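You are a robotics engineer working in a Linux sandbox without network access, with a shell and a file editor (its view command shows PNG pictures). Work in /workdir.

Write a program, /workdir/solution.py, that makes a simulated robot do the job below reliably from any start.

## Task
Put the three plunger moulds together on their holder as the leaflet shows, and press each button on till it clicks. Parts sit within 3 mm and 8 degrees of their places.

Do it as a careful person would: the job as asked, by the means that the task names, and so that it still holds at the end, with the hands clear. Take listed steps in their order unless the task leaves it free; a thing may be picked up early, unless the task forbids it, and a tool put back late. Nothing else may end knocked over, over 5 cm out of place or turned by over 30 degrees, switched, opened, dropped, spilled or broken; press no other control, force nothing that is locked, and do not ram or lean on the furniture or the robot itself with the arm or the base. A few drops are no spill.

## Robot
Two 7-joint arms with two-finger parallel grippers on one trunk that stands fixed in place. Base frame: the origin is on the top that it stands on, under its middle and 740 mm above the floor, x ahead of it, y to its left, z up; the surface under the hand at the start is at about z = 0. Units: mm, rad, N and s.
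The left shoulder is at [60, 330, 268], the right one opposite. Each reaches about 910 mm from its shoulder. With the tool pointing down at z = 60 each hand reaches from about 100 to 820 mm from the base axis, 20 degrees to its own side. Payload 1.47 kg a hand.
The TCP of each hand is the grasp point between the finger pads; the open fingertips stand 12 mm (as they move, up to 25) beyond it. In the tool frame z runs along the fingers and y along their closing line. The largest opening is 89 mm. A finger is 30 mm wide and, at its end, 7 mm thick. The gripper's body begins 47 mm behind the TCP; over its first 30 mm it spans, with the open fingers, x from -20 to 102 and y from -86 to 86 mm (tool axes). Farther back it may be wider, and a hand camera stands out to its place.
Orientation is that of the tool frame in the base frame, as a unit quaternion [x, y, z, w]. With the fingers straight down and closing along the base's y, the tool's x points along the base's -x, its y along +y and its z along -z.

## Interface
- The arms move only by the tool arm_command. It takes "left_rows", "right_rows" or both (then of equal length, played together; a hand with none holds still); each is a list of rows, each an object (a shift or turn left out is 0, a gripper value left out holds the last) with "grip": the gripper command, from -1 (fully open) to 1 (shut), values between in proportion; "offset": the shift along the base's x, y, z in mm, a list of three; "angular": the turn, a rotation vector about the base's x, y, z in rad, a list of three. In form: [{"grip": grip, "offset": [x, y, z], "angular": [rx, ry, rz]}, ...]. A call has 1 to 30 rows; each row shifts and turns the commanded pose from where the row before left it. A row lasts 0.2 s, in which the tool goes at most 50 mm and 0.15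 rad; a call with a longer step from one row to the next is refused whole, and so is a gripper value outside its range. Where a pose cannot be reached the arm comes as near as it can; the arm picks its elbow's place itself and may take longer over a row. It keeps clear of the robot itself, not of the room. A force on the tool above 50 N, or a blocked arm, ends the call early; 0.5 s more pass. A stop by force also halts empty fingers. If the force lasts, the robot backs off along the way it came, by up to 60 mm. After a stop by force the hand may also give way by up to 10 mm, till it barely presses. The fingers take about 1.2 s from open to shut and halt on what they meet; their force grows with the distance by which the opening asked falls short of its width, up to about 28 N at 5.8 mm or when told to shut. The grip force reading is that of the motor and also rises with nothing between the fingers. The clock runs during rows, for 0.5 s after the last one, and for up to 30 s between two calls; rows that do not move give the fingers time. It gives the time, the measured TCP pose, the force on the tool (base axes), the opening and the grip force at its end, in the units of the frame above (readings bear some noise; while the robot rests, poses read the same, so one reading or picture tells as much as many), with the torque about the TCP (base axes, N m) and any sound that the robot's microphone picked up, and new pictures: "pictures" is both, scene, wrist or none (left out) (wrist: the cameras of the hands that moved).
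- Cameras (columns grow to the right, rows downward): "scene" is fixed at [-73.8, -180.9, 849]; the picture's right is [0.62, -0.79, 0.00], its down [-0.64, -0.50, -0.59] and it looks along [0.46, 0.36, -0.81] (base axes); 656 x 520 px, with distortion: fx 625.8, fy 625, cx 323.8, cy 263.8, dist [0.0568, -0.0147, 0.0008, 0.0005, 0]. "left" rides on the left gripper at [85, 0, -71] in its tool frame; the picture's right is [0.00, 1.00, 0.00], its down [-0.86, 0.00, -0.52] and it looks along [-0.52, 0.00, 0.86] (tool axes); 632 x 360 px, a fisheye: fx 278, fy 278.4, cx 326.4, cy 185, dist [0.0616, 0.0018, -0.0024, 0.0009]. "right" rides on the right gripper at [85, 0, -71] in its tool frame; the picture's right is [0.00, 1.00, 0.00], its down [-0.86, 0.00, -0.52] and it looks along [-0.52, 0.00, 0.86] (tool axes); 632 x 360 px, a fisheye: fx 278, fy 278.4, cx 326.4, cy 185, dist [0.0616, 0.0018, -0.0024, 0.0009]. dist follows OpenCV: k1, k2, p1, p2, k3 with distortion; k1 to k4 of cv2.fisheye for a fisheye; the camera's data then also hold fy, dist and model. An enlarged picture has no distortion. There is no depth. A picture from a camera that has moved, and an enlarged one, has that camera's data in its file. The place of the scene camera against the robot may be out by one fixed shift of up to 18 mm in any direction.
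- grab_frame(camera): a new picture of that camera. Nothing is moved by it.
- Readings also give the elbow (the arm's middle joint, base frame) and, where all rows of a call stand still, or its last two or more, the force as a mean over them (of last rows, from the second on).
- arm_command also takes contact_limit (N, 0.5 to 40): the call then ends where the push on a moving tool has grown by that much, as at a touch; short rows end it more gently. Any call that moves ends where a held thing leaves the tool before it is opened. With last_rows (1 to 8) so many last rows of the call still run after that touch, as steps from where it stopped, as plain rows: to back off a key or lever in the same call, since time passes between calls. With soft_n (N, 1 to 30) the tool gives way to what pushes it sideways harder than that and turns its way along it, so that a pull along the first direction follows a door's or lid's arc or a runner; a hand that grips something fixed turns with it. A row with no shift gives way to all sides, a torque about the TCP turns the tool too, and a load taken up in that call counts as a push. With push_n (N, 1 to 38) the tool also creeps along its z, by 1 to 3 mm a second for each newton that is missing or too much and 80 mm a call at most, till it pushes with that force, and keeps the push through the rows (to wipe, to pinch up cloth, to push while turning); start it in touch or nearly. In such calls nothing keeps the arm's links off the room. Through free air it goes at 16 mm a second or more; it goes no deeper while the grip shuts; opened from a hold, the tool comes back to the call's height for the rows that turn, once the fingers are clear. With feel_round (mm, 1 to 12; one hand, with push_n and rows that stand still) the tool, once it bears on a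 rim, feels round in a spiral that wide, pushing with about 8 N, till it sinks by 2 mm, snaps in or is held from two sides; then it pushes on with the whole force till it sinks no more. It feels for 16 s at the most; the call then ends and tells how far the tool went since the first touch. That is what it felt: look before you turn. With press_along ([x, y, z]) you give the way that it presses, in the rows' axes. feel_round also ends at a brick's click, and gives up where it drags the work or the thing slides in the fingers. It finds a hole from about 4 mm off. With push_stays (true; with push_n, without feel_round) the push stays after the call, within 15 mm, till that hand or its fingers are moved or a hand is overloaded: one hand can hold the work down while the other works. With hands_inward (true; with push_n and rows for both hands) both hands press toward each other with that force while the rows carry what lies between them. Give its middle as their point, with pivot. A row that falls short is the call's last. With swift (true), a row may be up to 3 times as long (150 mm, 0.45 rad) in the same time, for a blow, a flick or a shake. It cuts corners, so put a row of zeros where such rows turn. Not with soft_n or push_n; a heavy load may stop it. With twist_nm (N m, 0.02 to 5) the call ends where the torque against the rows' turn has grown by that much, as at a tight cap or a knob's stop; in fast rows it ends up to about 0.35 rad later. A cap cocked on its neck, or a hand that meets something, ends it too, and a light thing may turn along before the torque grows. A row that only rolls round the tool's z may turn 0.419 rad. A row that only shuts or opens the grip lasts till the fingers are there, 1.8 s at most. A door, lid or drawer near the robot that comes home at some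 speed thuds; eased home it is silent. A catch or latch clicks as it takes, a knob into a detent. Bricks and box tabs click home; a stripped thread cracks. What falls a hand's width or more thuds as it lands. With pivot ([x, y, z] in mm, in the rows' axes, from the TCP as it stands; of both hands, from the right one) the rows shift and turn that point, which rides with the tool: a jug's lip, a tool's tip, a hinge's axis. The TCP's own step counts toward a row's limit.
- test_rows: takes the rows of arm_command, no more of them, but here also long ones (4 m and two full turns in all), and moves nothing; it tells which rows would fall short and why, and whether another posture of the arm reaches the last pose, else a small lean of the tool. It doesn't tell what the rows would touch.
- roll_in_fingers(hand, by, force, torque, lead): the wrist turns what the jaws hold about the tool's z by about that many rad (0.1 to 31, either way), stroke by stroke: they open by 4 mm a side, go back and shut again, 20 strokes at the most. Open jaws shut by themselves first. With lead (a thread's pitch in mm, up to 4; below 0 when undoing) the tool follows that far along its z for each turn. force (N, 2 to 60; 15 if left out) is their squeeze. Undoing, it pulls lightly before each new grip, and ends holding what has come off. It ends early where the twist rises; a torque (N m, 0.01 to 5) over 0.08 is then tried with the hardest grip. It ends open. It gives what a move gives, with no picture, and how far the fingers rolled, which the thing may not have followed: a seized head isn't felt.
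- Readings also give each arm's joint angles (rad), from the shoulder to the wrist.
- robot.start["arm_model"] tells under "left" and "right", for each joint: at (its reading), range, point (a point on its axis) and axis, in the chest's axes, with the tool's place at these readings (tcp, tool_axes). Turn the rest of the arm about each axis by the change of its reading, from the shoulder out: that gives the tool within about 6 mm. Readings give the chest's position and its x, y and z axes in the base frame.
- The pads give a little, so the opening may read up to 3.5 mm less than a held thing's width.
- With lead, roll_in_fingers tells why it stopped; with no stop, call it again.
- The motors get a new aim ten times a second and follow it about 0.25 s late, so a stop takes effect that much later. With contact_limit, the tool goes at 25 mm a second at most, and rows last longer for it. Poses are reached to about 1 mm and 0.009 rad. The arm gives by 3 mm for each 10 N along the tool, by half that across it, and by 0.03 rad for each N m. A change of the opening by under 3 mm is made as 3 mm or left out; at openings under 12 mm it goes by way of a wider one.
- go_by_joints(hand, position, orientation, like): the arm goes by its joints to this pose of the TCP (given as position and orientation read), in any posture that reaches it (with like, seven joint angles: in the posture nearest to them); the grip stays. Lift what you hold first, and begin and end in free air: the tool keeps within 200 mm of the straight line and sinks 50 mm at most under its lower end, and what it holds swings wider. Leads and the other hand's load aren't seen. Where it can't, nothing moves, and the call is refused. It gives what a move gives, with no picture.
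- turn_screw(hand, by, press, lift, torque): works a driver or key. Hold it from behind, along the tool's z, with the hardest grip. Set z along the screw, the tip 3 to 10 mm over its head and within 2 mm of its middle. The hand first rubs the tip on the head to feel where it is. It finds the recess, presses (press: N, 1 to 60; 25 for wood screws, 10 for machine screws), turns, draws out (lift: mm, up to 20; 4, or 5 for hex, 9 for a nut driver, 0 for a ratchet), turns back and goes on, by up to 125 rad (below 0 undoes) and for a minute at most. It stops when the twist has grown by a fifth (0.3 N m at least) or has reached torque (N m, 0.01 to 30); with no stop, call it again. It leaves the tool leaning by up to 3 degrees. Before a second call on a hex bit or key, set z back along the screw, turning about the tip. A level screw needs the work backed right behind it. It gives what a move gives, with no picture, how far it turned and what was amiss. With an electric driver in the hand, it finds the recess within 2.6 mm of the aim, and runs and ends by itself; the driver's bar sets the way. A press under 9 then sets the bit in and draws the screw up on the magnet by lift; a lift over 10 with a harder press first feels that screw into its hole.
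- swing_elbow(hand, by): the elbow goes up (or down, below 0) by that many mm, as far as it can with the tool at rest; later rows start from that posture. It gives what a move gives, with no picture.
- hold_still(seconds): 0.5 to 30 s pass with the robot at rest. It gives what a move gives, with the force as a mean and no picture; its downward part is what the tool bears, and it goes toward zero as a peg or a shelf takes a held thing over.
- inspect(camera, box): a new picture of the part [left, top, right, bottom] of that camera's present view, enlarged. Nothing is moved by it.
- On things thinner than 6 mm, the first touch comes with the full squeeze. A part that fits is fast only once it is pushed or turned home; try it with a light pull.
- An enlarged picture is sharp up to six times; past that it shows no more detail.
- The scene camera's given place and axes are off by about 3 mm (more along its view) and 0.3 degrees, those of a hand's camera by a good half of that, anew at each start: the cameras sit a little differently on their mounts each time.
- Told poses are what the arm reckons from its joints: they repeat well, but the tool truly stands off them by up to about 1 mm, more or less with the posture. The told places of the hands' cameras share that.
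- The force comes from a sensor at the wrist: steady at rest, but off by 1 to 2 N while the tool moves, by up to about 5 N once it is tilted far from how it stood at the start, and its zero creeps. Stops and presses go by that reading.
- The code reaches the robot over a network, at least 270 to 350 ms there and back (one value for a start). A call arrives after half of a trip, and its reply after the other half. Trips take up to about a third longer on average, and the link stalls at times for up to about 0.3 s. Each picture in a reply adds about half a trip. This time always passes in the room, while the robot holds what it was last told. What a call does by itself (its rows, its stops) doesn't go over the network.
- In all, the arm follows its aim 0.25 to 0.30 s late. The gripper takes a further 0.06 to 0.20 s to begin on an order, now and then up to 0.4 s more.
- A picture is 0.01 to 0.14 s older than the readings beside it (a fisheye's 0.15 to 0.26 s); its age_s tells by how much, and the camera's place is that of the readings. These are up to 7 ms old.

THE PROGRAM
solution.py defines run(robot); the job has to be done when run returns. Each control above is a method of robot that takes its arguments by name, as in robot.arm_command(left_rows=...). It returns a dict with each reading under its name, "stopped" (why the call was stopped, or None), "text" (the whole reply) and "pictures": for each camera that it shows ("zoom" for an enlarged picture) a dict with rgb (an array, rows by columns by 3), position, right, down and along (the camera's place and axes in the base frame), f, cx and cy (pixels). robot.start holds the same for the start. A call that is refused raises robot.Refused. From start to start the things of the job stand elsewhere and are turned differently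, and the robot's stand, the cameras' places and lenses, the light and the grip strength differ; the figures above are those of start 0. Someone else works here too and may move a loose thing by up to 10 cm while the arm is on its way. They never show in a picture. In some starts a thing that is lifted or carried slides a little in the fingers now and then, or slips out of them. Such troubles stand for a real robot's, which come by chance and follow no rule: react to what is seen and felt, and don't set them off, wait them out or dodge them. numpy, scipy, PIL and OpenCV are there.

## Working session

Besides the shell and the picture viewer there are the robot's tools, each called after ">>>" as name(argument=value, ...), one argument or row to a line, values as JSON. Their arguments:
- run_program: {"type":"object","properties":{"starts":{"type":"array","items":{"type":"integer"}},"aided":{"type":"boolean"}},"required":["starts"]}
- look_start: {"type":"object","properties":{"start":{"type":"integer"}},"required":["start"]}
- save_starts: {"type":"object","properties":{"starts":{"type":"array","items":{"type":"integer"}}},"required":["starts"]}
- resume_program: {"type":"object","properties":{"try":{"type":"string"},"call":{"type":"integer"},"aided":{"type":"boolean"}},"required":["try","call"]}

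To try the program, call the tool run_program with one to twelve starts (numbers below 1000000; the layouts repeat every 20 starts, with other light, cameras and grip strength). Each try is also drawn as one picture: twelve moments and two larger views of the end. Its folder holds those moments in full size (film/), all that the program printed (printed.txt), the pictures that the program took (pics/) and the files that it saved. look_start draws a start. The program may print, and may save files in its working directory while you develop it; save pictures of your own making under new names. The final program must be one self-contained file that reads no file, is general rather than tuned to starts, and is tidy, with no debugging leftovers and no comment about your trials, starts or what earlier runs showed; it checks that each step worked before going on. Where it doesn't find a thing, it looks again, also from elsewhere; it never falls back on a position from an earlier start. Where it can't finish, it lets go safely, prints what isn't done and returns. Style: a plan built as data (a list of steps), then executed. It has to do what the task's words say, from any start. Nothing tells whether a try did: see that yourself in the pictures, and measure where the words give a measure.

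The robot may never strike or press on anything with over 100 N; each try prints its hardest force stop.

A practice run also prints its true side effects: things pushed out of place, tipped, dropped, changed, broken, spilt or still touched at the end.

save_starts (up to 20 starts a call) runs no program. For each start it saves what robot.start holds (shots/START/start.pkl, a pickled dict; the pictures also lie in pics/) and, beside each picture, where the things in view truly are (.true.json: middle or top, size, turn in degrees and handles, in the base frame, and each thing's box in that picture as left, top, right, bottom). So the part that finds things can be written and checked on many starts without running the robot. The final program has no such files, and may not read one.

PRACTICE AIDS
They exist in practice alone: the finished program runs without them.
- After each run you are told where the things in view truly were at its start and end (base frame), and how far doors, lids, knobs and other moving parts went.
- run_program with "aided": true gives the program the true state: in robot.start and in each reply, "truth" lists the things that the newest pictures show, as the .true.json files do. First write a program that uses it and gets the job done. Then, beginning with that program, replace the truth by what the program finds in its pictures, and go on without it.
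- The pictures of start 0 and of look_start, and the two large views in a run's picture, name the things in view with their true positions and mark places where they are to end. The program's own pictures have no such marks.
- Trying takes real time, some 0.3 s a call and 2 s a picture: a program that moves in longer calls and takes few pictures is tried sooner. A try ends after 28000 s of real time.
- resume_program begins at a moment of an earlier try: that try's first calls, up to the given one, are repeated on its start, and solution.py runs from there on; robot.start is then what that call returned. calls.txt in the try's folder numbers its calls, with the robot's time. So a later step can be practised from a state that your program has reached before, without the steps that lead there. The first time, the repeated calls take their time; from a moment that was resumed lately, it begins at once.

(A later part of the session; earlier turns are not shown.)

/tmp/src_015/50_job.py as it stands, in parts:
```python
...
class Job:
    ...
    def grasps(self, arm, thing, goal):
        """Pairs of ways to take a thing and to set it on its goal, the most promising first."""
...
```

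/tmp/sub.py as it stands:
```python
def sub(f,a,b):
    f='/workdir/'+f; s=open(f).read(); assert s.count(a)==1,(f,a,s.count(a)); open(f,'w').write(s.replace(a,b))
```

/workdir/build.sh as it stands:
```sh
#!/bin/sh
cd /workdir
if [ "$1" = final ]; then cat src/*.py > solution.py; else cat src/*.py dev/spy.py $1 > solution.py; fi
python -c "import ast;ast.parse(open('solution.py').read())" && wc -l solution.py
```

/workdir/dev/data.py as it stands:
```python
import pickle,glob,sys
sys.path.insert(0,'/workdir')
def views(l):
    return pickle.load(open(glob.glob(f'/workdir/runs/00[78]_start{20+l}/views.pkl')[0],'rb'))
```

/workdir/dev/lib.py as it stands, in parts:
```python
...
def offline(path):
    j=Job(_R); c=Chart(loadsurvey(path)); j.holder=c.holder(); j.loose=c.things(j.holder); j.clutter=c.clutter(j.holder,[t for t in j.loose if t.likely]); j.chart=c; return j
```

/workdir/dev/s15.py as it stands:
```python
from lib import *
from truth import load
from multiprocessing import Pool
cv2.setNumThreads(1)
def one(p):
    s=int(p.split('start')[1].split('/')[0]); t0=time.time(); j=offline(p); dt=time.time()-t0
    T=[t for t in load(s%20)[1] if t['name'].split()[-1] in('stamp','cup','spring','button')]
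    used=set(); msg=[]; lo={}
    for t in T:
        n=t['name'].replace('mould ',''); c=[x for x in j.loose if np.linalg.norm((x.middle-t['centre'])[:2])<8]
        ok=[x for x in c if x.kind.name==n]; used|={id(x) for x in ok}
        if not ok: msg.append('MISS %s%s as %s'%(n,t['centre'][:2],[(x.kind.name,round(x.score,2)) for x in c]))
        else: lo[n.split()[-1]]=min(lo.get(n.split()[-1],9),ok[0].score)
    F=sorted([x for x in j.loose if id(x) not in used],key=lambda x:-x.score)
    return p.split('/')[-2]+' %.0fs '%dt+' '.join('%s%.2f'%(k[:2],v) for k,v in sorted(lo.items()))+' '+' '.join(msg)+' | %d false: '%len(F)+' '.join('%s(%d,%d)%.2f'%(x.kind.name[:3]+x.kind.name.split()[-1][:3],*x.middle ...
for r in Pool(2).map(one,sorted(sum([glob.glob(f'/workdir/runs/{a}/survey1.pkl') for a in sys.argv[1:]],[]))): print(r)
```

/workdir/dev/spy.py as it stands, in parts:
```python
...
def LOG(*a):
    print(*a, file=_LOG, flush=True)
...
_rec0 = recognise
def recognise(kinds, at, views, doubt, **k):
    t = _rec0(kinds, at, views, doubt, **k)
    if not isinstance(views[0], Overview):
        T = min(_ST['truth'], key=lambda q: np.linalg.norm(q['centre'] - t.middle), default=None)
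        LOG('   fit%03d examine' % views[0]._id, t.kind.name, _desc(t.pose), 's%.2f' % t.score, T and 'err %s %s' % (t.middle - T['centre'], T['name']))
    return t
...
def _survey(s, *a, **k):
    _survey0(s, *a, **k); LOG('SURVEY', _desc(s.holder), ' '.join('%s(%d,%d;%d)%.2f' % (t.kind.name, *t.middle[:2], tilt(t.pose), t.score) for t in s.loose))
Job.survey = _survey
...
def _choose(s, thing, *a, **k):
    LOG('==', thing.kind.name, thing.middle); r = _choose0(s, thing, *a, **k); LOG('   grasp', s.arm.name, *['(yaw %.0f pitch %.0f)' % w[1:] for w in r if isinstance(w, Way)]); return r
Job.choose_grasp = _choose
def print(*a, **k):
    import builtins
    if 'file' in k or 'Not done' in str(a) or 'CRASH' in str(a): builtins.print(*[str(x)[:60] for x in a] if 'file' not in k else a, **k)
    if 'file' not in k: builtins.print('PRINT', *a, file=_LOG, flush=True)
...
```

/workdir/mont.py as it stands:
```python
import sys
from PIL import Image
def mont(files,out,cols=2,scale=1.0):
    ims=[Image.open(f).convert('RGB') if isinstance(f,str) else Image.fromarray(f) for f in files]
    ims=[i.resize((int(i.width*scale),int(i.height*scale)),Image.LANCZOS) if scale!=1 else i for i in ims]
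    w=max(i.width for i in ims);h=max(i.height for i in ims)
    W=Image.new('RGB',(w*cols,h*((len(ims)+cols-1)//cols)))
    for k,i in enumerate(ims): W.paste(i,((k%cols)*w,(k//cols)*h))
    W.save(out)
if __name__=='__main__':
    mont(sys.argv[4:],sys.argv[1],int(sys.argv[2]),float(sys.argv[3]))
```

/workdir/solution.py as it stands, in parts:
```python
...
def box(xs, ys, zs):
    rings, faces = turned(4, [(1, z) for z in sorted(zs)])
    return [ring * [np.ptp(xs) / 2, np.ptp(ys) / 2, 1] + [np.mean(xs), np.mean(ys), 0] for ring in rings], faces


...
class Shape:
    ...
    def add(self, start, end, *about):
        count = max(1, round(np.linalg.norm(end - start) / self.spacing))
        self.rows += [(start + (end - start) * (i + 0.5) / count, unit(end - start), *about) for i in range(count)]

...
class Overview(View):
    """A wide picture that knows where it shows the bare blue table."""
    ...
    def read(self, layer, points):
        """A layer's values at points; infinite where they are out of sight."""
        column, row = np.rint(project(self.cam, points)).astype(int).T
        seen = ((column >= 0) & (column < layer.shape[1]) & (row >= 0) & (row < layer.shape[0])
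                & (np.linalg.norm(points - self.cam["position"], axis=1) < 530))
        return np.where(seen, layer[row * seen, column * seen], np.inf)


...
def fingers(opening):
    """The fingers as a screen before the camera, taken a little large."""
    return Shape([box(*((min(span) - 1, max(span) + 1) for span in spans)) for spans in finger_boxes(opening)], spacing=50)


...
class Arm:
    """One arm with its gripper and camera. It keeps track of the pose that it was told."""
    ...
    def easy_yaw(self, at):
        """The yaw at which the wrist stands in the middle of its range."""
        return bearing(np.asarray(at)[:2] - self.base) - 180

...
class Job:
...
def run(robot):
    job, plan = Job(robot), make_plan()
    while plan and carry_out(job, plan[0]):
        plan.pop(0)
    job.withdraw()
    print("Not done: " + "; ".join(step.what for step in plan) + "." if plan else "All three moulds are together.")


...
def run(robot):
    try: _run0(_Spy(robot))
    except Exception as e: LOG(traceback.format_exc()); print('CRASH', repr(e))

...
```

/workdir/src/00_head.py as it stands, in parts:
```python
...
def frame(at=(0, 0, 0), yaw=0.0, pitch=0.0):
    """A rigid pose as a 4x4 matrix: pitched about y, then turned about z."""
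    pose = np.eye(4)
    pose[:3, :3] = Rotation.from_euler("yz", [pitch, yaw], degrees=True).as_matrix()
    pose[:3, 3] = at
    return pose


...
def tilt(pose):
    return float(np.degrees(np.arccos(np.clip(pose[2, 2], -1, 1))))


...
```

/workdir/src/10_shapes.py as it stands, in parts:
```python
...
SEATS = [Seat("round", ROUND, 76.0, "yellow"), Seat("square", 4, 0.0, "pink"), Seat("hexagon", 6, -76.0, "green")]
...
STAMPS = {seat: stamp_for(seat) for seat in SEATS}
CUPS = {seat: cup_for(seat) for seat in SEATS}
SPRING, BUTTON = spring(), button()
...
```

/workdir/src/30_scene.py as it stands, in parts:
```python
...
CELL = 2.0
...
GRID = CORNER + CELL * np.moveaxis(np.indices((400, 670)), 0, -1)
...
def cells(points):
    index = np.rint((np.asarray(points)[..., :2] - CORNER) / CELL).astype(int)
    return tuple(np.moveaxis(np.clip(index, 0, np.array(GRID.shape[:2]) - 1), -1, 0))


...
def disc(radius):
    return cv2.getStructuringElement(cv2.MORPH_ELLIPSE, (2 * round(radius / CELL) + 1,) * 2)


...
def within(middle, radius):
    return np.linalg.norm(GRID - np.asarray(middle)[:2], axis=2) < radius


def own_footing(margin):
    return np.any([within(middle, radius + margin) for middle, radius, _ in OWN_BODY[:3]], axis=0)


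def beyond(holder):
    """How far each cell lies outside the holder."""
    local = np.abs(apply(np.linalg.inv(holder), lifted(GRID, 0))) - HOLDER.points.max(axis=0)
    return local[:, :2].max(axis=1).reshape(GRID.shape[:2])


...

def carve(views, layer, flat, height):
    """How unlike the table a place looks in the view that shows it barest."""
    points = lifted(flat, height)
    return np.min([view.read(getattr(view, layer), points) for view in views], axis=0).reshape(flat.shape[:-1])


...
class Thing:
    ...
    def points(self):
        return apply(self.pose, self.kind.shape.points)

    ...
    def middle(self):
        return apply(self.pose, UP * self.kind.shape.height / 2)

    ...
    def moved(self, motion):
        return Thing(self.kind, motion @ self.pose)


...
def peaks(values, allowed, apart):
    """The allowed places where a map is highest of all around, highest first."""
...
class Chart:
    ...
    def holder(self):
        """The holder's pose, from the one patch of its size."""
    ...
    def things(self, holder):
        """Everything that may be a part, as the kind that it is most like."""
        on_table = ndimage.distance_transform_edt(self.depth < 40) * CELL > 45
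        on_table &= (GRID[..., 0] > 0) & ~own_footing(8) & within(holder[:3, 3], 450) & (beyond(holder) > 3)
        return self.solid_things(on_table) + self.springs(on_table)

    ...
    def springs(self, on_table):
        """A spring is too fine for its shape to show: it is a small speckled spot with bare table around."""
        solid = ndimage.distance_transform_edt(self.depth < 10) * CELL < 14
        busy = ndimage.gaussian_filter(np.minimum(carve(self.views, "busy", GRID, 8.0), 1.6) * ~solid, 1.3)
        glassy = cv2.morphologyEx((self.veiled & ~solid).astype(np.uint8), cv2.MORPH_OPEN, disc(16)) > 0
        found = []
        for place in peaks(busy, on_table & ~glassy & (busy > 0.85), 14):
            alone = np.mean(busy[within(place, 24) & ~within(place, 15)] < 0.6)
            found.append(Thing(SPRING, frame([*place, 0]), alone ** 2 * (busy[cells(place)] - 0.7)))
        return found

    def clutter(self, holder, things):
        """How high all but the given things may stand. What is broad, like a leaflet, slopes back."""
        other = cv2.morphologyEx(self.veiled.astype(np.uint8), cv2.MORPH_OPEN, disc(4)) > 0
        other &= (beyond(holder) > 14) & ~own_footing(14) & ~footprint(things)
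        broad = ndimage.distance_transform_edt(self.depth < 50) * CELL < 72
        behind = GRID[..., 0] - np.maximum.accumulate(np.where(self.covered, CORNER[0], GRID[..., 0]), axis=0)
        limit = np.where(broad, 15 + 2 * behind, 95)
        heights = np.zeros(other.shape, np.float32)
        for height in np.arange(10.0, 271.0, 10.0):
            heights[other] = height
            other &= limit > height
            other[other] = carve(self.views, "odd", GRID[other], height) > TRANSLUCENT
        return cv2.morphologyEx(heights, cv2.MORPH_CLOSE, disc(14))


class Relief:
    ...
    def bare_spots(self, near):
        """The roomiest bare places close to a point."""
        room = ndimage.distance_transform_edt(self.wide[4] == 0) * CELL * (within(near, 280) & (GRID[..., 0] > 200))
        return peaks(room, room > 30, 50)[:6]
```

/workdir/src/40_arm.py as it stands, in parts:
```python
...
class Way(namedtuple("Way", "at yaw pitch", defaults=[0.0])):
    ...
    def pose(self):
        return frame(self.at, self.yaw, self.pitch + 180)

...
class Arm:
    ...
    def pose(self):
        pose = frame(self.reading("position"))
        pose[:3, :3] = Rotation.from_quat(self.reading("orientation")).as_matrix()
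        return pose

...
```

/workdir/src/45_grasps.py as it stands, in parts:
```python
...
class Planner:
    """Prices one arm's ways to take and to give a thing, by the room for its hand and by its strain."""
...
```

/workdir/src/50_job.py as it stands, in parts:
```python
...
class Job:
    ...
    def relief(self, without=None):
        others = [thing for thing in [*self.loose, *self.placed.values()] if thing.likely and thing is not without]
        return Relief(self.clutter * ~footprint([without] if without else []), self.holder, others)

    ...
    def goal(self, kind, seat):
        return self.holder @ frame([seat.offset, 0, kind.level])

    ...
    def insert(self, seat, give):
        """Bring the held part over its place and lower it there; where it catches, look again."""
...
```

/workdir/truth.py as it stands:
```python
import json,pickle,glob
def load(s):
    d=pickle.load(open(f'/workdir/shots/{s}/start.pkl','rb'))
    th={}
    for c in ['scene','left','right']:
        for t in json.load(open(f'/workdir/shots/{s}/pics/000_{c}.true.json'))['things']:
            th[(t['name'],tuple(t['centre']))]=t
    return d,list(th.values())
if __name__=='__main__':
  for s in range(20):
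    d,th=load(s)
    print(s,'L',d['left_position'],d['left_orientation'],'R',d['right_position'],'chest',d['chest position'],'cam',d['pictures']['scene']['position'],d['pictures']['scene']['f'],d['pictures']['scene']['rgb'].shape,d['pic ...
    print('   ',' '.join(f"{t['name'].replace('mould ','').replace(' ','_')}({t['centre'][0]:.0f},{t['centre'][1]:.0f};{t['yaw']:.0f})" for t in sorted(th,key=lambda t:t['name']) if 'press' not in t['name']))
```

```bash
cd /workdir/dev; time python s15.py '013*' '015*' | cut -c1-220
```

```text
013_start41 13s bu0.78 cu0.53 sp0.72 st0.44  | 14 false: sprspr(280,-258)0.81 sprspr(100,38)0.47 hexcup(259,-190)0.32
013_start43 15s bu0.72 cu0.53 sp0.61 st0.44 MISS hexagon stamp[271.0, 169.0] as [('round stamp', 0.46)] | 15 false: sprspr(718,240)0.51 rousta(270,168)0.46 roucup(345,-365)0.43
013_start47 13s bu0.71 cu0.53 sp0.58 st0.46 MISS hexagon stamp[246.0, 18.0] as [('round stamp', 0.41)] | 13 false: roucup(344,-366)0.41 rousta(244,17)0.41 sprspr(276,-348)0.38
013_start48 12s bu0.69 cu0.50 sp0.71 st0.40 MISS hexagon stamp[457.0, 416.0] as [('round stamp', 0.44)] | 17 false: sprspr(230,-68)0.86 sprspr(168,562)0.56 rousta(456,415)0.44
013_start49 17s bu0.77 cu0.54 sp0.66 st0.41  | 10 false: sprspr(6,298)0.34 roucup(294,-316)0.28 squcup(176,-318)0.26
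013_start50 12s bu0.58 cu0.43 sp0.52 st0.43 MISS hexagon stamp[358.0, 304.0] as [('round stamp', 0.44)] | 12 false: roucup(344,-368)0.46 rousta(357,304)0.44 sprspr(274,-350)0.41
013_start51 12s bu0.66 cu0.43 sp0.51 st0.40  | 11 false: roucup(343,-366)0.45 sprspr(4,296)0.37 squcup(274,-362)0.26
013_start52 13s bu0.72 cu0.52 sp0.53 st0.48 MISS hexagon stamp[237.0, -194.0] as [('round stamp', 0.45)] | 14 false: sprspr(276,-364)0.73 rousta(235,-193)0.45 roucup(344,-365)0.39
013_start53 12s bu0.70 cu0.52 sp0.63 st0.43  | 16 false: sprspr(130,252)0.53 sprspr(276,-348)0.49 roucup(344,-365)0.42
013_start54 12s bu0.73 cu0.51 sp0.59 st0.41 MISS hexagon stamp[238.0, 366.0] as [('round stamp', 0.36)] | 17 false: sprspr(254,-350)0.44 roucup(344,-319)0.37 rousta(236,365)0.36
013_start55 12s bu0.73 cu0.47 sp0.72 st0.40 MISS hexagon stamp[235.0, -163.0] as [('round stamp', 0.44)] | 16 false: sprspr(276,-382)0.68 rousta(235,-164)0.44 roucup(345,-367)0.39
013_start56 12s bu0.71 cu0.47 sp0.62 st0.41 MISS hexagon stamp[142.0, 124.0] as [('round stamp', 0.46)] | 11 false: rousta(141,125)0.46 sprspr(274,-346)0.44 roucup(344,-366)0.43
015_start57 14s bu0.63 cu0.51 sp0.65 st0.45 MISS hexagon stamp[167.0, 75.0] as [('round stamp', 0.44)] | 16 false: sprspr(270,-348)0.86 rousta(165,74)0.44 sprspr(6,296)0.38
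015_start58 11s bu0.67 cu0.49 sp0.65 st0.41  | 17 false: sprspr(456,-92)0.48 sprspr(516,206)0.39 sprspr(276,-296)0.38
015_start59 17s bu0.69 cu0.48 sp0.65 st0.42 MISS hexagon stamp[376.0, 249.0] as [('round stamp', 0.42)] | 18 false: rousta(375,248)0.42 roucup(344,-317)0.40 sprspr(6,294)0.38
015_start60 13s bu0.78 cu0.53 sp0.75 st0.43 MISS hexagon stamp[159.0, 63.0] as [('round stamp', 0.44)] | 17 false: sprspr(280,-262)0.84 sprspr(718,-82)0.55 sprspr(248,-298)0.53
015_start61 11s bu0.74 cu0.49 sp0.62 st0.43  | 13 false: sprspr(100,38)0.51 hexcup(260,-191)0.32 roucup(344,-266)0.29
015_start62 18s bu0.66 cu0.39 sp0.64 st0.43 MISS hexagon stamp[281.0, 240.0] as [('round stamp', 0.45)] | 13 false: sprspr(276,-358)0.80 rousta(281,239)0.45 sprspr(4,296)0.39
015_start63 21s bu0.74 cu0.54 sp0.69 st0.47 MISS hexagon stamp[271.0, 169.0] as [('round stamp', 0.47)] | 19 false: sprspr(270,-344)0.84 rousta(271,167)0.47 sprspr(150,-4)0.39
015_start64 23s bu0.70 cu0.49 sp0.74 st0.45 MISS hexagon stamp[109.0, 46.0] as [('round stamp', 0.42)] | 16 false: sprspr(130,36)0.53 sprspr(130,-334)0.44 rousta(107,46)0.42
015_start65 16s bu0.79 cu0.50 sp0.61 st0.44  | 12 false: sprspr(276,-358)0.69 squcup(264,-388)0.29 squcup(236,-382)0.29
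015_start66 19s bu0.69 cu0.47 sp0.58 st0.44 MISS hexagon stamp[242.0, 16.0] as [('round stamp', 0.42)] | 13 false: rousta(241,16)0.42 roucup(346,-316)0.40 sprspr(8,294)0.37
015_start67 23s bu0.64 cu0.50 sp0.76 st0.43 MISS hexagon stamp[246.0, 18.0] as [('round stamp', 0.39)] | 18 false: sprspr(270,-346)0.85 sprspr(10,292)0.39 rousta(245,17)0.39
015_start68 15s bu0.71 cu0.46 sp0.53 st0.41 MISS hexagon stamp[457.0, 416.0] as [('round stamp', 0.42)] | 13 false: sprspr(168,566)0.54 sprspr(266,-46)0.53 sprspr(276,-72)0.45
real	2m58.919s
user	5m53.923s
sys	0m0.759s
```

```bash
cd /workdir; grep -h SURVEY runs/015_start{57,59,60,62}/log.txt | cut -c1-400; sed -n '/^def recognise/,/^def peaks/p' /tmp/src_015/30_scene.py; sed -n '/^def stamp_for/,/^def cup_for/p' /tmp/src_015/10_shapes.py
```

```text
SURVEY [343.1  39.2  -1.6  90.1   0. ] square cup(217,-169;0)0.51 hexagon cup(414,-214;0)0.58 round cup(448,-44;0)0.54 square stamp(302,214;0)0.46 round stamp(165,74;0)0.45 round stamp(248,172;0)0.52 button(389,195;0)0.86 button(475,-159;0)0.71 button(274,-74;0)0.62 spring(474,266;0)0.80 spring(296,304;0)0.76 spring(346,316;0)0.72 spring(718,-242;0)0.33
SURVEY [343.1  39.2  -1.6  90.1   0. ] button(475,-160;0)0.73 button(274,-74;0)0.62
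SURVEY [342.8  89.8  -1.1  90.1   0. ] square cup(216,17;0)0.54 round cup(344,-317;0)0.40 round cup(444,169;0)0.60 hexagon cup(182,-151;0)0.49 round stamp(375,248;0)0.42 square stamp(107,159;0)0.43 round stamp(455,76;0)0.52 button(210,112;0)0.73 button(433,263;0)0.80 button(363,376;0)0.70 spring(422,-6;0)0.77 spring(476,22;0)0.71 spring(318,254;0)0.61
SURVEY [342.8  89.8  -1.1  90.1   0. ] round cup(344,-316;0)0.35 button(433,263;0)0.83 button(208,111;0)0.66 button(363,377;0)0.73 spring(318,256;0)0.67 spring(408,6;0)0.56
SURVEY [342.8  89.8  -1.1  90.1   0. ] round cup(343,-318;0)0.39 hexagon cup(258,-241;0)0.31 button(433,263;0)0.78 button(363,376;0)0.78 button(209,112;0)0.66 spring(408,6;0)0.69 spring(718,-154;0)0.30
SURVEY [342.8  89.8  -1.1  90.1   0. ] round cup(344,-317;0)0.40 button(209,112;0)0.72 button(433,263;0)0.78 button(363,376;0)0.72 spring(408,6;0)0.52 spring(718,-164;0)0.42
SURVEY [342.7 139.8  -0.5  90.1   0. ] square cup(233,35;0)0.59 hexagon cup(413,204;0)0.59 round cup(431,2;0)0.55 square stamp(458,303;0)0.45 hexagon stamp(158,62;0)0.46 button(434,103;0)0.81 button(263,192;0)0.77 round stamp(339,364;0)0.52 button(315,-26;0)0.80 spring(70,86;0)0.77 spring(74,222;0)0.82 spring(288,144;0)0.74
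SURVEY [342.8  39.6  -1.2  90.1   0. ] square cup(232,86;0)0.48 hexagon cup(220,-42;0)0.38 round cup(260,-102;0)0.51 square stamp(440,98;0)0.43 round stamp(281,239;0)0.45 round stamp(410,30;0)0.44 button(392,180;0)0.81 button(467,-46;0)0.60 button(484,-242;0)0.81 spring(334,222;0)0.70 spring(184,114;0)0.69 spring(338,262;0)0.68 spring(718,-252;0)0.63
SURVEY [342.8  39.6  -1.2  90.1   0. ] button(483,-242;0)0.70 button(391,180;0)0.69 button(467,-46;0)0.64
def recognise(kinds, at, views, doubt):
    """The kind and pose that best explain what stands at a place."""
    found = []
    for kind in kinds:
        for yaw in np.arange(0, kind.pattern or 1, 30):
            spread = [doubt, doubt, 1.0, 0, 0, 12.0 * bool(kind.pattern)]
            found.append(Thing(kind, *fit(kind.shape, frame([*at[:2], 0], yaw), views, spread)))
    return max(found, key=lambda thing: thing.score)


def peaks(values, allowed, apart):
def stamp_for(seat):
    period = 360 / seat.sides * (seat.sides < ROUND)
    shape = Shape([turned(seat.sides, [(14.2, 0), (15, 0.8), (15, 10), (13, 12)]),
                   turned(ROUND, [(4, 12), (4, 62), (2.5, 64)])])
    return Kind(seat.name + " stamp", "white", shape, 0.38, width=8.0, hold=32.0, level=10.0, entry=15.0,
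                period=period, pattern=period)


def cup_for(seat):
```

```bash
cd /workdir; python - <<'E'
import sys; sys.path.insert(0,'/tmp')
from sub import sub
sub('src/30_scene.py','''        solid = ndimage.distance_transform_edt(self.depth < 10) * CELL < 14
        busy = ndimage.gaussian_filter(np.minimum(carve(self.views, "busy", GRID, 8.0), 1.6) * ~solid, 1.3)
        glassy = cv2.morphologyEx((self.veiled & ~solid).astype(np.uint8), cv2.MORPH_OPEN, disc(16)) > 0
        found = []
        for place in peaks(busy, on_table & ~glassy & (busy > 0.85), 14):
            alone = np.mean(busy[within(place, 24) & ~within(place, 15)] < 0.6)
            found.append(Thing(SPRING, frame([*place, 0]), alone ** 2 * (busy[cells(place)] - 0.7)))
        return found
''','''        busy = np.minimum(carve(self.views, "busy", GRID, 8.0), 1.6)
        bulky = cv2.dilate(cv2.erode(self.veiled.astype(np.uint8), disc(12)), disc(16))
        fine = ndimage.gaussian_filter(busy * (bulky == 0), 1.3)
        found = []
        for place in peaks(fine, on_table & (fine > 0.85), 14):
            alone = np.mean(busy[within(place, 24) & ~within(place, 15)] < 0.7)
            found.append(Thing(SPRING, frame([*place, 0]), alone ** 2 * (fine[cells(place)] - 0.7)))
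        return found
''')
sub('dev/s15.py',"ok=[x for x in c if x.kind.name==n]","ok=[x for x in c if x.kind.name==n or 'stamp' in n and 'stamp' in x.kind.name]")
E
cd dev; time python s15.py '013*' '015*' | cut -c1-220
```

```text
013_start41 19s bu0.78 cu0.53 sp0.72 st0.44  | 10 false: sprspr(420,394)0.78 sprspr(240,124)0.72 hexcup(259,-190)0.32
013_start43 19s bu0.72 cu0.53 sp0.61 st0.44  | 9 false: roucup(345,-365)0.43 squcup(232,-376)0.28 squcup(276,-366)0.27
013_start47 20s bu0.71 cu0.53 sp0.58 st0.41  | 9 false: roucup(344,-366)0.41 squcup(230,-372)0.27 squcup(276,-364)0.26
013_start48 19s bu0.69 cu0.50 sp0.71 st0.40  | 13 false: roucup(344,-64)0.43 squcup(258,-63)0.32 hexcup(257,11)0.30
013_start49 22s bu0.77 cu0.54 sp0.66 st0.41  | 9 false: roucup(294,-316)0.28 squcup(176,-318)0.26 squcup(218,-332)0.25
013_start50 18s bu0.58 cu0.43 sp0.52 st0.43  | 8 false: sprspr(434,186)0.83 roucup(344,-368)0.46 squcup(276,-368)0.28
013_start51 12s bu0.66 cu0.43 sp0.51 st0.40  | 8 false: roucup(343,-366)0.45 squcup(274,-362)0.26 squcup(242,-346)0.23
013_start52 15s bu0.72 cu0.52 sp0.53 st0.45  | 9 false: roucup(344,-365)0.39 squcup(228,-370)0.29 squcup(276,-364)0.25
013_start53 15s bu0.70 cu0.52 sp0.63 st0.43  | 13 false: sprspr(222,-58)0.77 sprspr(130,252)0.53 roucup(344,-365)0.42
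013_start54 12s bu0.73 cu0.51 sp0.59 st0.36  | 8 false: roucup(344,-319)0.37 squcup(276,-318)0.27 squcup(266,-336)0.27
013_start55 15s bu0.73 cu0.47 sp0.73 st0.40  | 11 false: sprspr(344,-150)0.75 roucup(345,-367)0.39 squcup(230,-372)0.28
013_start56 14s bu0.71 cu0.47 sp0.62 st0.41  | 8 false: roucup(344,-366)0.43 squcup(226,-368)0.27 squcup(276,-366)0.25
015_start57 14s bu0.63 cu0.51 sp0.65 st0.44  | 10 false: squcup(276,-366)0.28 roucup(342,-368)0.24 hexcup(258,-292)0.21
015_start58 11s bu0.67 cu0.49 sp0.65 st0.41  | 15 false: sprspr(310,-70)0.75 roucup(345,-316)0.34 sprspr(80,-72)0.27
015_start59 15s bu0.69 cu0.48 sp0.65 st0.42  | 11 false: sprspr(366,376)0.83 roucup(344,-317)0.40 sprspr(718,-158)0.29
015_start60 13s bu0.78 cu0.53 sp0.75 st0.43  | 9 false: hexcup(258,-190)0.30 roucup(342,-266)0.29 squcup(230,-268)0.23
015_start61 12s bu0.74 cu0.49 sp0.62 st0.43  | 9 false: sprspr(242,122)0.76 sprspr(422,394)0.75 hexcup(260,-191)0.32
015_start62 17s bu0.66 cu0.39 sp0.64 st0.43  | 9 false: squcup(234,-382)0.27 roucup(342,-366)0.26 squcup(240,-348)0.24
015_start63 14s bu0.74 cu0.54 sp0.69 st0.47  | 11 false: squcup(278,-366)0.29 squcup(234,-382)0.27 roucup(344,-368)0.23
015_start64 18s bu0.70 cu0.49 sp0.74 st0.42  | 14 false: sprspr(130,36)0.27 roucup(292,-364)0.26 squcup(176,-364)0.26
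015_start65 21s bu0.79 cu0.50 sp0.61 st0.44  | 10 false: sprspr(272,-8)0.79 squcup(264,-388)0.29 squcup(236,-382)0.29
015_start66 12s bu0.69 cu0.47 sp0.58 st0.42  | 8 false: roucup(346,-316)0.40 squcup(278,-316)0.28 squcup(230,-320)0.27
015_start67 19s bu0.64 cu0.50 sp0.76 st0.39  | 12 false: squcup(257,-360)0.33 squcup(266,-390)0.29 squcup(230,-376)0.28
015_start68 19s bu0.71 cu0.46 sp0.53 st0.41  | 11 false: roucup(343,-62)0.42 squcup(265,-64)0.32 hexcup(258,10)0.31
real	3m13.707s
user	6m23.389s
sys	0m0.799s
```

```bash
cd /workdir; python - <<'E'
import sys; sys.path.insert(0,'/tmp')
from sub import sub
sub('src/30_scene.py','''        bulky = cv2.dilate(cv2.erode(self.veiled.astype(np.uint8), disc(12)), disc(16))
        fine = ndimage.gaussian_filter(busy * (bulky == 0), 1.3)
''','''        bulky = bulk(self.covered, 10, 4) | bulk(self.veiled, 16, 4)
        fine = ndimage.gaussian_filter(busy * ~bulky, 1.3)
''')
sub('src/30_scene.py','''def carve(views''','''def bulk(mask, radius, margin):
    """What of a mask is broad enough to hold a disc, with a margin around it."""
    core = ndimage.distance_transform_edt(mask) * CELL >= radius
    return ndimage.distance_transform_edt(~core) * CELL < radius + margin


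def carve(views''')
sub('src/30_scene.py','''        on_table = ndimage.distance_transform_edt(self.depth < 40) * CELL > 45
        on_table &= (GRID[..., 0] > 0) & ~own_footing(8) & within(holder[:3, 3], 450) & (beyond(holder) > 3)
''','''        on_table = within(holder[:3, 3], 450) & (beyond(holder) > 3) & ~bulk(self.covered, 40, 5)
        on_table &= (GRID[..., 0] > 0) & ~own_footing(8)
''')
sub('src/30_scene.py','''        other = cv2.morphologyEx(self.veiled.astype(np.uint8), cv2.MORPH_OPEN, disc(4)) > 0
''','''        other = cv2.morphologyEx(self.veiled.astype(np.uint8), cv2.MORPH_OPEN, disc(4)) > 0
''')
sub('src/30_scene.py','''        broad = ndimage.distance_transform_edt(self.depth < 50) * CELL < 72
''','''        broad = bulk(self.covered, 50, 22)
''')
E
cd dev; time python s15.py '013_start4*' '013_start5[035]' '015_start5[89]' '015_start6[14]' | cut -c1-220
```

```text
013_start41 12s bu0.78 cu0.53 sp0.72 st0.44  | 10 false: hexcup(259,-190)0.32 roucup(342,-264)0.29 sprspr(76,-76)0.24
013_start43 13s bu0.72 cu0.53 sp0.61 st0.44  | 10 false: roucup(345,-365)0.43 squcup(232,-376)0.28 squcup(276,-366)0.27
013_start47 13s bu0.71 cu0.53 sp0.58 st0.41  | 9 false: roucup(344,-366)0.41 squcup(230,-372)0.27 squcup(276,-364)0.26
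013_start48 13s bu0.69 cu0.50 sp0.71 st0.40  | 13 false: roucup(344,-64)0.43 squcup(258,-63)0.32 hexcup(257,11)0.30
013_start49 14s bu0.77 cu0.54 sp0.66 st0.41  | 9 false: roucup(294,-316)0.28 squcup(176,-318)0.26 squcup(218,-332)0.25
013_start50 13s bu0.58 cu0.43 sp0.52 st0.43  | 7 false: roucup(344,-368)0.46 squcup(276,-368)0.28 squcup(230,-378)0.27
013_start53 14s bu0.70 cu0.52 sp0.63 st0.43  | 13 false: sprspr(130,252)0.53 roucup(344,-365)0.42 squcup(266,-384)0.26
013_start55 12s bu0.73 cu0.47 sp0.73 st0.40  | 10 false: roucup(345,-367)0.39 squcup(230,-372)0.28 squcup(276,-364)0.25
015_start58 12s bu0.67 cu0.49 sp0.65 st0.41  | 14 false: roucup(345,-316)0.34 sprspr(80,-72)0.27 squcup(276,-314)0.25
015_start59 11s bu0.69 cu0.48 sp0.65 st0.42  | 8 false: roucup(344,-317)0.40 sprspr(718,-158)0.29 squcup(274,-318)0.27
015_start61 12s bu0.74 cu0.49 sp0.62 st0.43  | 8 false: hexcup(260,-191)0.32 roucup(344,-266)0.29 squcup(232,-272)0.23
015_start64 12s bu0.70 cu0.49 sp0.74 st0.42  | 12 false: sprspr(130,36)0.27 roucup(292,-364)0.26 squcup(176,-364)0.26
real	1m16.990s
user	2m31.278s
sys	0m0.666s
```

```bash
cd /workdir; python - <<'E'
import sys; sys.path.insert(0,'/tmp')
from sub import sub
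sub('dev/spy.py','''def recognise(kinds, at, views, doubt, **k):
    t = _rec0(kinds, at, views, doubt, **k)''','''def recognise(kinds, at, views, **k):
    t = _rec0(kinds, at, views, **k)''')
sub('dev/spy.py',"""LOG('   fit%03d examine' % views[0]._id,""","""LOG('   fit%03d examine' % views[0]._id, k or '',""")
sub('dev/spy.py',"""*['(yaw %.0f pitch %.0f)' % w[1:] for w in r if isinstance(w, Way)]); return r""","""'price %.1f w %.1f' % r[0][:2], *['(yaw %.0f pitch %.0f)' % w[1:] for w in r[0][2:4]], 'ASIDE' * r[0].aside, 'cpu %.0f' % time.process_time()); return r""")
sub('dev/spy.py',"for t in s.loose))","for t in s.loose if t.likely))")
E
cat > dev/s16.py <<'E'
from lib import *
for r in sys.argv[1:]:
    j=offline(f'/workdir/runs/{r}'); print(r)
    for t in j.loose:
        if not t.likely or np.linalg.norm(t.middle-j.holder[:3,3])>360: continue
        t0=time.time(); rel=j.relief(without=t)
        seat=next((s for s in SEATS if s.name in t.kind.name),SEATS[1])
        out=[]
        for n,a in j.arms.items():
            g=Planner(a,rel).grasps(t,[],j.goal(t.kind,seat))
            out.append('%s n=%d '%(n[0],len(g))+('p%.1f (%.0f,%.0f)->(%.0f,%.0f)'%(g[0].price,*g[0].take[1:],*g[0].give[1:]) if g else ''))
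        print('  ',t.kind.name,t.middle[:2].round(),*out,'%.1fs'%(time.time()-t0))
    t0=time.time(); sp=rel.bare_spots(j.holder[:3,3]); print(sp)
    for k in (STAMPS[SEATS[1]],CUPS[SEATS[1]],SPRING,BUTTON):
        for rest in k.rests:
            t=Thing(k,frame([*sp[0],0],30)@rest,1,True); t0=time.time(); g=Planner(j.arms['left'],rel).grasps(t,[],None,sp[1:])
            print('  lying',k.name,'%.0f'%tilt(t.pose),len(g),('p%.1f w%.1f (%.0f,%.0f)->(%.0f,%.0f) lean %.0f low %.1f'%(g[0].price,g[0].width,*g[0].take[1:],*g[0].give[1:],(e:=t.moved(g[0].give.pose@np.linalg.inv(g[0].take.pose))).lean,e.points[:,2].min()) if g else ''),'%.1fs'%(time.time()-t0))
E
cd dev; python s16.py 015_start61/survey1.pkl 015_start59/survey2.pkl
```

```text
015_start61/survey1.pkl
   square cup [159. 134.] l n=10 p5.1 (-143,15)->(-180,15) r n=10 p0.7 (-143,0)->(-180,-0) 0.1s
   hexagon cup [ 260. -192.] l n=14 p0.9 (-297,0)->(-300,-0) r n=14 p2.4 (-117,-15)->(-120,-15) 0.1s
   hexagon cup [497. -56.] l n=12 p2.3 (-353,0)->(-300,-0) r n=12 p2.7 (7,0)->(-60,-0) 0.1s
   round cup [75. 55.] l n=7 p2.7 (-120,0)->(-127,-0) r n=8 p1.2 (-105,0)->(-102,-0) 0.1s
   hexagon stamp [437. 227.] l n=98 p0.7 (-110,0)->(-165,-0) r n=87 p0.3 (-65,0)->(-60,-0) 0.4s
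   square stamp [ 95. 227.] l n=10 p8.3 (-78,45)->(-150,45) r n=31 p3.0 (-213,-15)->(-195,-15) 0.2s
   round stamp [412. 299.] l n=105 p0.5 (-120,0)->(-127,-0) r n=87 p1.3 (-75,15)->(-72,15) 0.4s
   button [406. 113.] l n=34 p1.0 (-180,0)->(-169,-0) r n=35 p1.0 (-180,0)->(-166,-0) 0.2s
   button [420. 394.] l n=71 p0.8 (-240,0)->(-229,-0) r n=33 p2.4 (-105,30)->(-106,30) 0.3s
   button [242. 125.] l n=107 p0.7 (-165,0)->(-169,-0) r n=117 p0.3 (-45,0)->(-46,-0) 0.4s
   spring [206.  74.] l n=109 p0.6 (-165,0)->(-169,-0) r n=117 p0.3 (-45,0)->(-46,-0) 0.4s
   spring [438.  16.] l n=100 p0.7 (-225,0)->(-229,-0) r n=100 p0.3 (-75,0)->(-76,-0) 0.4s
   spring [ 448. -122.] l n=95 p0.6 (-165,0)->(-169,-0) r n=98 p0.4 (-75,0)->(-76,-0) 0.4s
[array([248., 364.]), array([202., -58.]), array([378., -74.]), array([452., 158.]), array([454.,  72.]), array([458., 346.])]
  lying square stamp 102 15 p1.6 w8.0 (-150,-25)->(-159,70) lean 7 low 1.0 0.1s
  lying square cup 90 39 p1.9 w37.4 (-150,-25)->(-157,65) lean 0 low 9.3 0.1s
  lying square cup 180 36 p12.0 w37.4 (-150,-25)->(-157,70) lean 85 low 2.4 0.2s
  lying spring 90 39 p2.2 w13.0 (-150,-25)->(-157,65) lean 0 low 12.1 0.2s
  lying spring 90 39 p2.2 w13.0 (-150,-25)->(-157,65) lean 0 low 12.1 0.1s
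  lying button 65 39 p1.8 w23.7 (-150,-25)->(-159,40) lean 0 low 9.7 0.1s
  lying button 88 39 p2.5 w23.7 (-150,-25)->(-159,65) lean 2 low 13.5 0.1s
  lying button 180 205 p12.9 w23.7 (-150,-25)->(-157,70) lean 85 low 11.9 1.0s
015_start59/survey2.pkl
   button [434. 263.] l n=102 p0.6 (-120,0)->(-145,-0) r n=85 p1.3 (-75,15)->(-79,15) 0.4s
   button [209. 112.] l n=105 p1.7 (-150,0)->(-145,-0) r n=115 p0.3 (-45,0)->(-49,-0) 0.4s
   button [364. 377.] l n=84 p0.6 (-165,0)->(-175,-0) r n=66 p2.3 (-75,30)->(-79,30) 0.3s
   spring [318. 254.] l n=106 p1.2 (-180,0)->(-175,-0) r n=105 p0.3 (-75,0)->(-79,-0) 0.4s
   spring [408.   6.] l n=115 p0.6 (-180,0)->(-175,-0) r n=115 p0.6 (-180,0)->(-169,-0) 0.4s
[array([202., -96.]), array([202., 236.]), array([ 416., -130.]), array([234., 332.]), array([448.,  24.]), array([448.,  76.])]
  lying square stamp 102 30 p1.7 w8.0 (-150,-25)->(-168,70) lean 7 low 1.0 0.1s
  lying square cup 90 57 p1.8 w37.4 (-150,-25)->(-168,65) lean 0 low 9.3 0.2s
  lying square cup 180 57 p11.7 w37.4 (-150,-25)->(-187,70) lean 85 low 2.4 0.2s
  lying spring 90 57 p2.2 w13.0 (-150,-25)->(-168,65) lean 0 low 12.1 0.2s
  lying spring 90 57 p2.2 w13.0 (-150,-25)->(-168,65) lean 0 low 12.1 0.2s
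  lying button 65 57 p1.5 w23.7 (-330,60)->(-307,-5) lean 0 low 1.0 0.2s
  lying button 88 57 p2.3 w23.7 (-330,60)->(-323,-25) lean 3 low 5.2 0.2s
  lying button 180 318 p12.8 w23.7 (-180,-25)->(-187,70) lean 85 low 11.9 1.1s
```

```bash
cd /workdir; cat > dev/smoke.py <<'E'
"""Kinematic stand-in: catches typos, not physics."""
import sys,os,pickle,random
os.makedirs('/tmp/smoke',exist_ok=True); os.chdir('/tmp/smoke')
src=open('/workdir/solution.py').read(); exec(compile(src,'/workdir/solution.py','exec'))
S=pickle.load(open('/workdir/shots/0/start.pkl','rb')); P=float(sys.argv[1]) if len(sys.argv)>1 else 0; random.seed(int(sys.argv[2]) if len(sys.argv)>2 else 0)
views=[Overview({**c,'rgb':cv2.imdecode(c['rgb'],1)},[(fingers(89),p)]) for c,p in pickle.load(open('/workdir/runs/015_start60/survey1.pkl','rb'))]
C=Chart(views); H=C.holder(); TH=C.things(H); CL=C.clutter(H,[t for t in TH if t.likely]); W={'w':8}
class Chart:
    def __init__(s,v): pass
    def holder(s): return H
    def things(s,h): return [Thing(t.kind,t.pose,t.score) for t in TH]
    def clutter(s,h,t): return CL.copy()
def _fit0(shape,pose,views,spread,axes=None,**k): return pose,(0.95 if random.random()>P else 0.1)
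if 'LOG' not in globals(): fit=_fit0
_p=Job.pick
def _pick(s,t,g): W['w']=g.width; _p(s,t,g)
Job.pick=_pick
class R:
    Refused=RuntimeError; start=S; n=0
    def __init__(s): s.r=dict(S); s.r['stopped']=None; s.r['text']=''
    def arm_command(s,**k):
        s.r=r=dict(s.r); s.n+=1; r.pop('heard',0)
        for h in('left','right'):
            rows=k.get(h+'_rows',[]); assert h+'_rows' not in k or 0<len(rows)<=30
            for row in rows:
                assert np.linalg.norm(row.get('offset',0))<=50 and np.linalg.norm(row.get('angular',0))<=.15,row
                r[h+'_position']=np.add(r[h+'_position'],row.get('offset',0)); r[h+'_orientation']=(Rotation.from_rotvec(row.get('angular',[0,0,0]))*Rotation.from_quat(r[h+'_orientation'])).as_quat()
                if 'grip' in row:
                    assert -1<=row['grip']<=1; w=(1-row['grip'])/2*88.8; r[h+'_grip_width']=w or W['w']; r[h+'_gripper_force']=0 if w else 28
            if rows:
                a=Arm.__new__(Arm); a.base=np.array(S['arm_model'][h]['point'][0][:2]); Y=s.__dict__.setdefault('Y'+h,[a.easy_yaw(S[h+'_position'])+np.sign(S['arm_model'][h]['axis'][6][2])*np.degrees(S[h+'_joint angles'][6])]); Y[0]+=np.degrees(sum(row.get('angular',[0,0,0])[2] for row in rows))
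                r[h+'_joint angles']=[0]*6+[np.radians(Y[0]-a.easy_yaw(r[h+'_position']))*np.sign(S['arm_model'][h]['axis'][6][2])]
                if random.random()<P/3: r[h+'_gripper_force']=0
        if random.random()>P: r['heard']='snap'
        return r
    def test_rows(s,**k): return {'text':'ok'}
    def grab_frame(s,camera): return {'pictures':{camera:S['pictures'][camera]}}
    def inspect(s,camera,box): assert box[0]>=0 and box[2]<=632 and box[3]<=360,box; return {'pictures':{'zoom':S['pictures'][camera]}}
r=R(); run(r); import builtins; builtins.print('calls',r.n)
E
./build.sh; time python dev/smoke.py; tail -30 /tmp/smoke/log.txt | cut -c1-200
```

```text
1314 solution.py
Not done: set the square stamp in its seat; set the hexagon 
calls 129
   grasp left price 0.4 w 8.0 (yaw -117 pitch 0) (yaw -120 pitch -0)  cpu 28
#246 t0 follow<fetch<mount l [458.6 303.4 125. ] F [0. 0. 0.] w 24.0 0 E [ -8 230 540]  {'heard': 'snap'} 
   fit033 examine  round stamp [458.6 303.4   0.    0.    0. ] s0.95 None
== round stamp [339.4 364.9  33.1]
#248 test ok
   grasp left price 0.2 w 8.0 (yaw -135 pitch 0) (yaw -139 pitch -0)  cpu 28
#249 t0 follow<fetch<mount l [339.4 364.9 125. ] F [0. 0. 0.] w 24.0 0 E [ -8 230 540]  {'heard': 'snap'} 
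   fit034 examine  round stamp [339.4 364.9   0.    0.    0. ] s0.95 None
== round stamp [158.3  63.   31.9]
#251 test ok
   grasp left price 0.3 w 8.0 (yaw -165 pitch 0) (yaw -169 pitch -0)  cpu 29
#252 t0 follow<fetch<mount l [158.3  63.  125. ] F [0. 0. 0.] w 24.0 0 E [ -8 230 540]  {'heard': 'snap'} 
   fit035 examine  round stamp [158.3  63.    0.    0.    0. ] s0.95 None
== square stamp [ 424. -228.   32.]
PRINT To set the square stamp in its seat: there is no clear way to take the square stamp.
#254 t0 set_jaws<release<let_go l [158.3  63.  125. ] F [0. 0. 0.] w 36.0 0 E [ -8 230 540]  {'heard': 'snap'} 
#255 t0 soar<look_around<survey l [360.  409.7 230. ] F [0. 0. 0.] w 88.8 0 E [ -8 230 540]  {'heard': 'snap'} 
#257 t0 soar<look_around<survey l [280.  229.7 230. ] F [0. 0. 0.] w 88.8 0 E [ -8 230 540]  {'heard': 'snap'} 
#259 t0 soar<look_around<survey l [360.   59.7 230. ] F [0. 0. 0.] w 88.8 0 E [ -8 230 540]  {'heard': 'snap'} 
#261 t0 soar<look_around<survey l [280.  -80.3 230. ] F [0. 0. 0.] w 88.8 0 E [ -8 230 540]  {'heard': 'snap'} 
#263 t0 soar<look_around<survey l [ 360.  -140.3  230. ] F [0. 0. 0.] w 88.8 0 E [ -8 230 540]  {'heard': 'snap'} 
#265 t0 soar<look_around<survey l [280.    9.7 230. ] F [0. 0. 0.] w 88.8 0 E [ -8 230 540]  {'heard': 'snap'} 
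#267 t0 soar<look_around<survey l [360.  179.7 230. ] F [0. 0. 0.] w 88.8 0 E [ -8 230 540]  {'heard': 'snap'} 
#269 t0 soar<look_around<survey l [280.  329.7 230. ] F [0. 0. 0.] w 88.8 0 E [ -8 230 540]  {'heard': 'snap'} 
#271 test ok
#272 t0 follow<stand_over<review l [342.6 215.7 120.9] F [0. 0. 0.] w 60.0 0 E [ -8 230 540]  {'heard': 'snap'} 
   fit036 check_place round stamp [342.6 215.7   9.6  90.1   0. ] moved [0. 0. 0. 0.] s0.95 
SURVEY [342.7 139.7  -0.4  90.1   0. ] square cup(233,35;0)0.57 hexagon cup(413,204;0)0.58 round cup(432,2;0)0.53 square stamp(458,303;0)0.43 round stamp(158,62;0)0.44 button(263,192;0)0.78 button(315
#274 t0 soar<park<withdraw l [386.3 610.  340. ] F [0. 0. 0.] w 60.0 0 E [ -8 230 540]  {'heard': 'snap'} 
PRINT Not done: set the square stamp in its seat; set the hexagon stamp in its seat; put the round cup over its stamp; put the square cup over its stamp; put the hexagon cup over its stamp; put a spri
real	0m20.468s
user	0m29.480s
sys	0m0.299s
```

```bash
cd /workdir; python - <<'E'
import sys; sys.path.insert(0,'/tmp')
from sub import sub
sub('dev/smoke.py',"_p=Job.pick","""for t in TH:
    if np.linalg.norm(t.middle[:2]-[158,63])<9: t.kind=STAMPS[SEATS[2]]
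def recognise(kinds,at,views,toppled=False):
    t=min(TH,key=lambda t:np.linalg.norm(t.middle-at)); u=random.random()
    return Thing(t.kind,t.pose@random.choice(t.kind.rests) if toppled else t.pose,0.95*t.likely*(u>P))
_p=Job.pick""")
E
time python dev/smoke.py; grep -c . /tmp/smoke/log.txt; grep PRINT /tmp/smoke/log.txt | cut -c1-200; for s in 1 2 3; do python dev/smoke.py 0.12 $s; grep -E 'PRINT|Error|File' /tmp/smoke/log.txt | cut -c1-150 | sed 's/^PRINT To[^:]*://' | sort | uniq -c | sort -rn | head -20; done
```

```text
calls 150
281
PRINT All three moulds are together.
calls 248
      1 PRINT All three moulds are together.
      1  there is no hexagon cup where one was seen.
      1  the square cup slipped out of the fingers.
      1  the round stamp does not sit right.
      1  the round cup slipped out of the fingers.
      1  the hexagon stamp slipped out of the fingers.
      1  the button slipped out of the fingers.
calls 373
      3  the round cup slipped out of the fingers.
      2  the button has moved.
      1 PRINT All three moulds are together.
      1  the spring had to be set down anew first.
      1  the round stamp slipped out of the fingers.
      1  the fingers missed the spring.
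      1  the fingers missed the hexagon cup.
      1  the button slipped out of the fingers.
      1  the button does not sit right.
calls 228
      1 PRINT All three moulds are together.
      1  the spring had to be set down anew first.
      1  the round cup had to be set down anew first.
      1  the hexagon cup slipped out of the fingers.
      1  the button had to be set down anew first.
real	0m15.549s
user	0m24.118s
sys	0m0.204s
```

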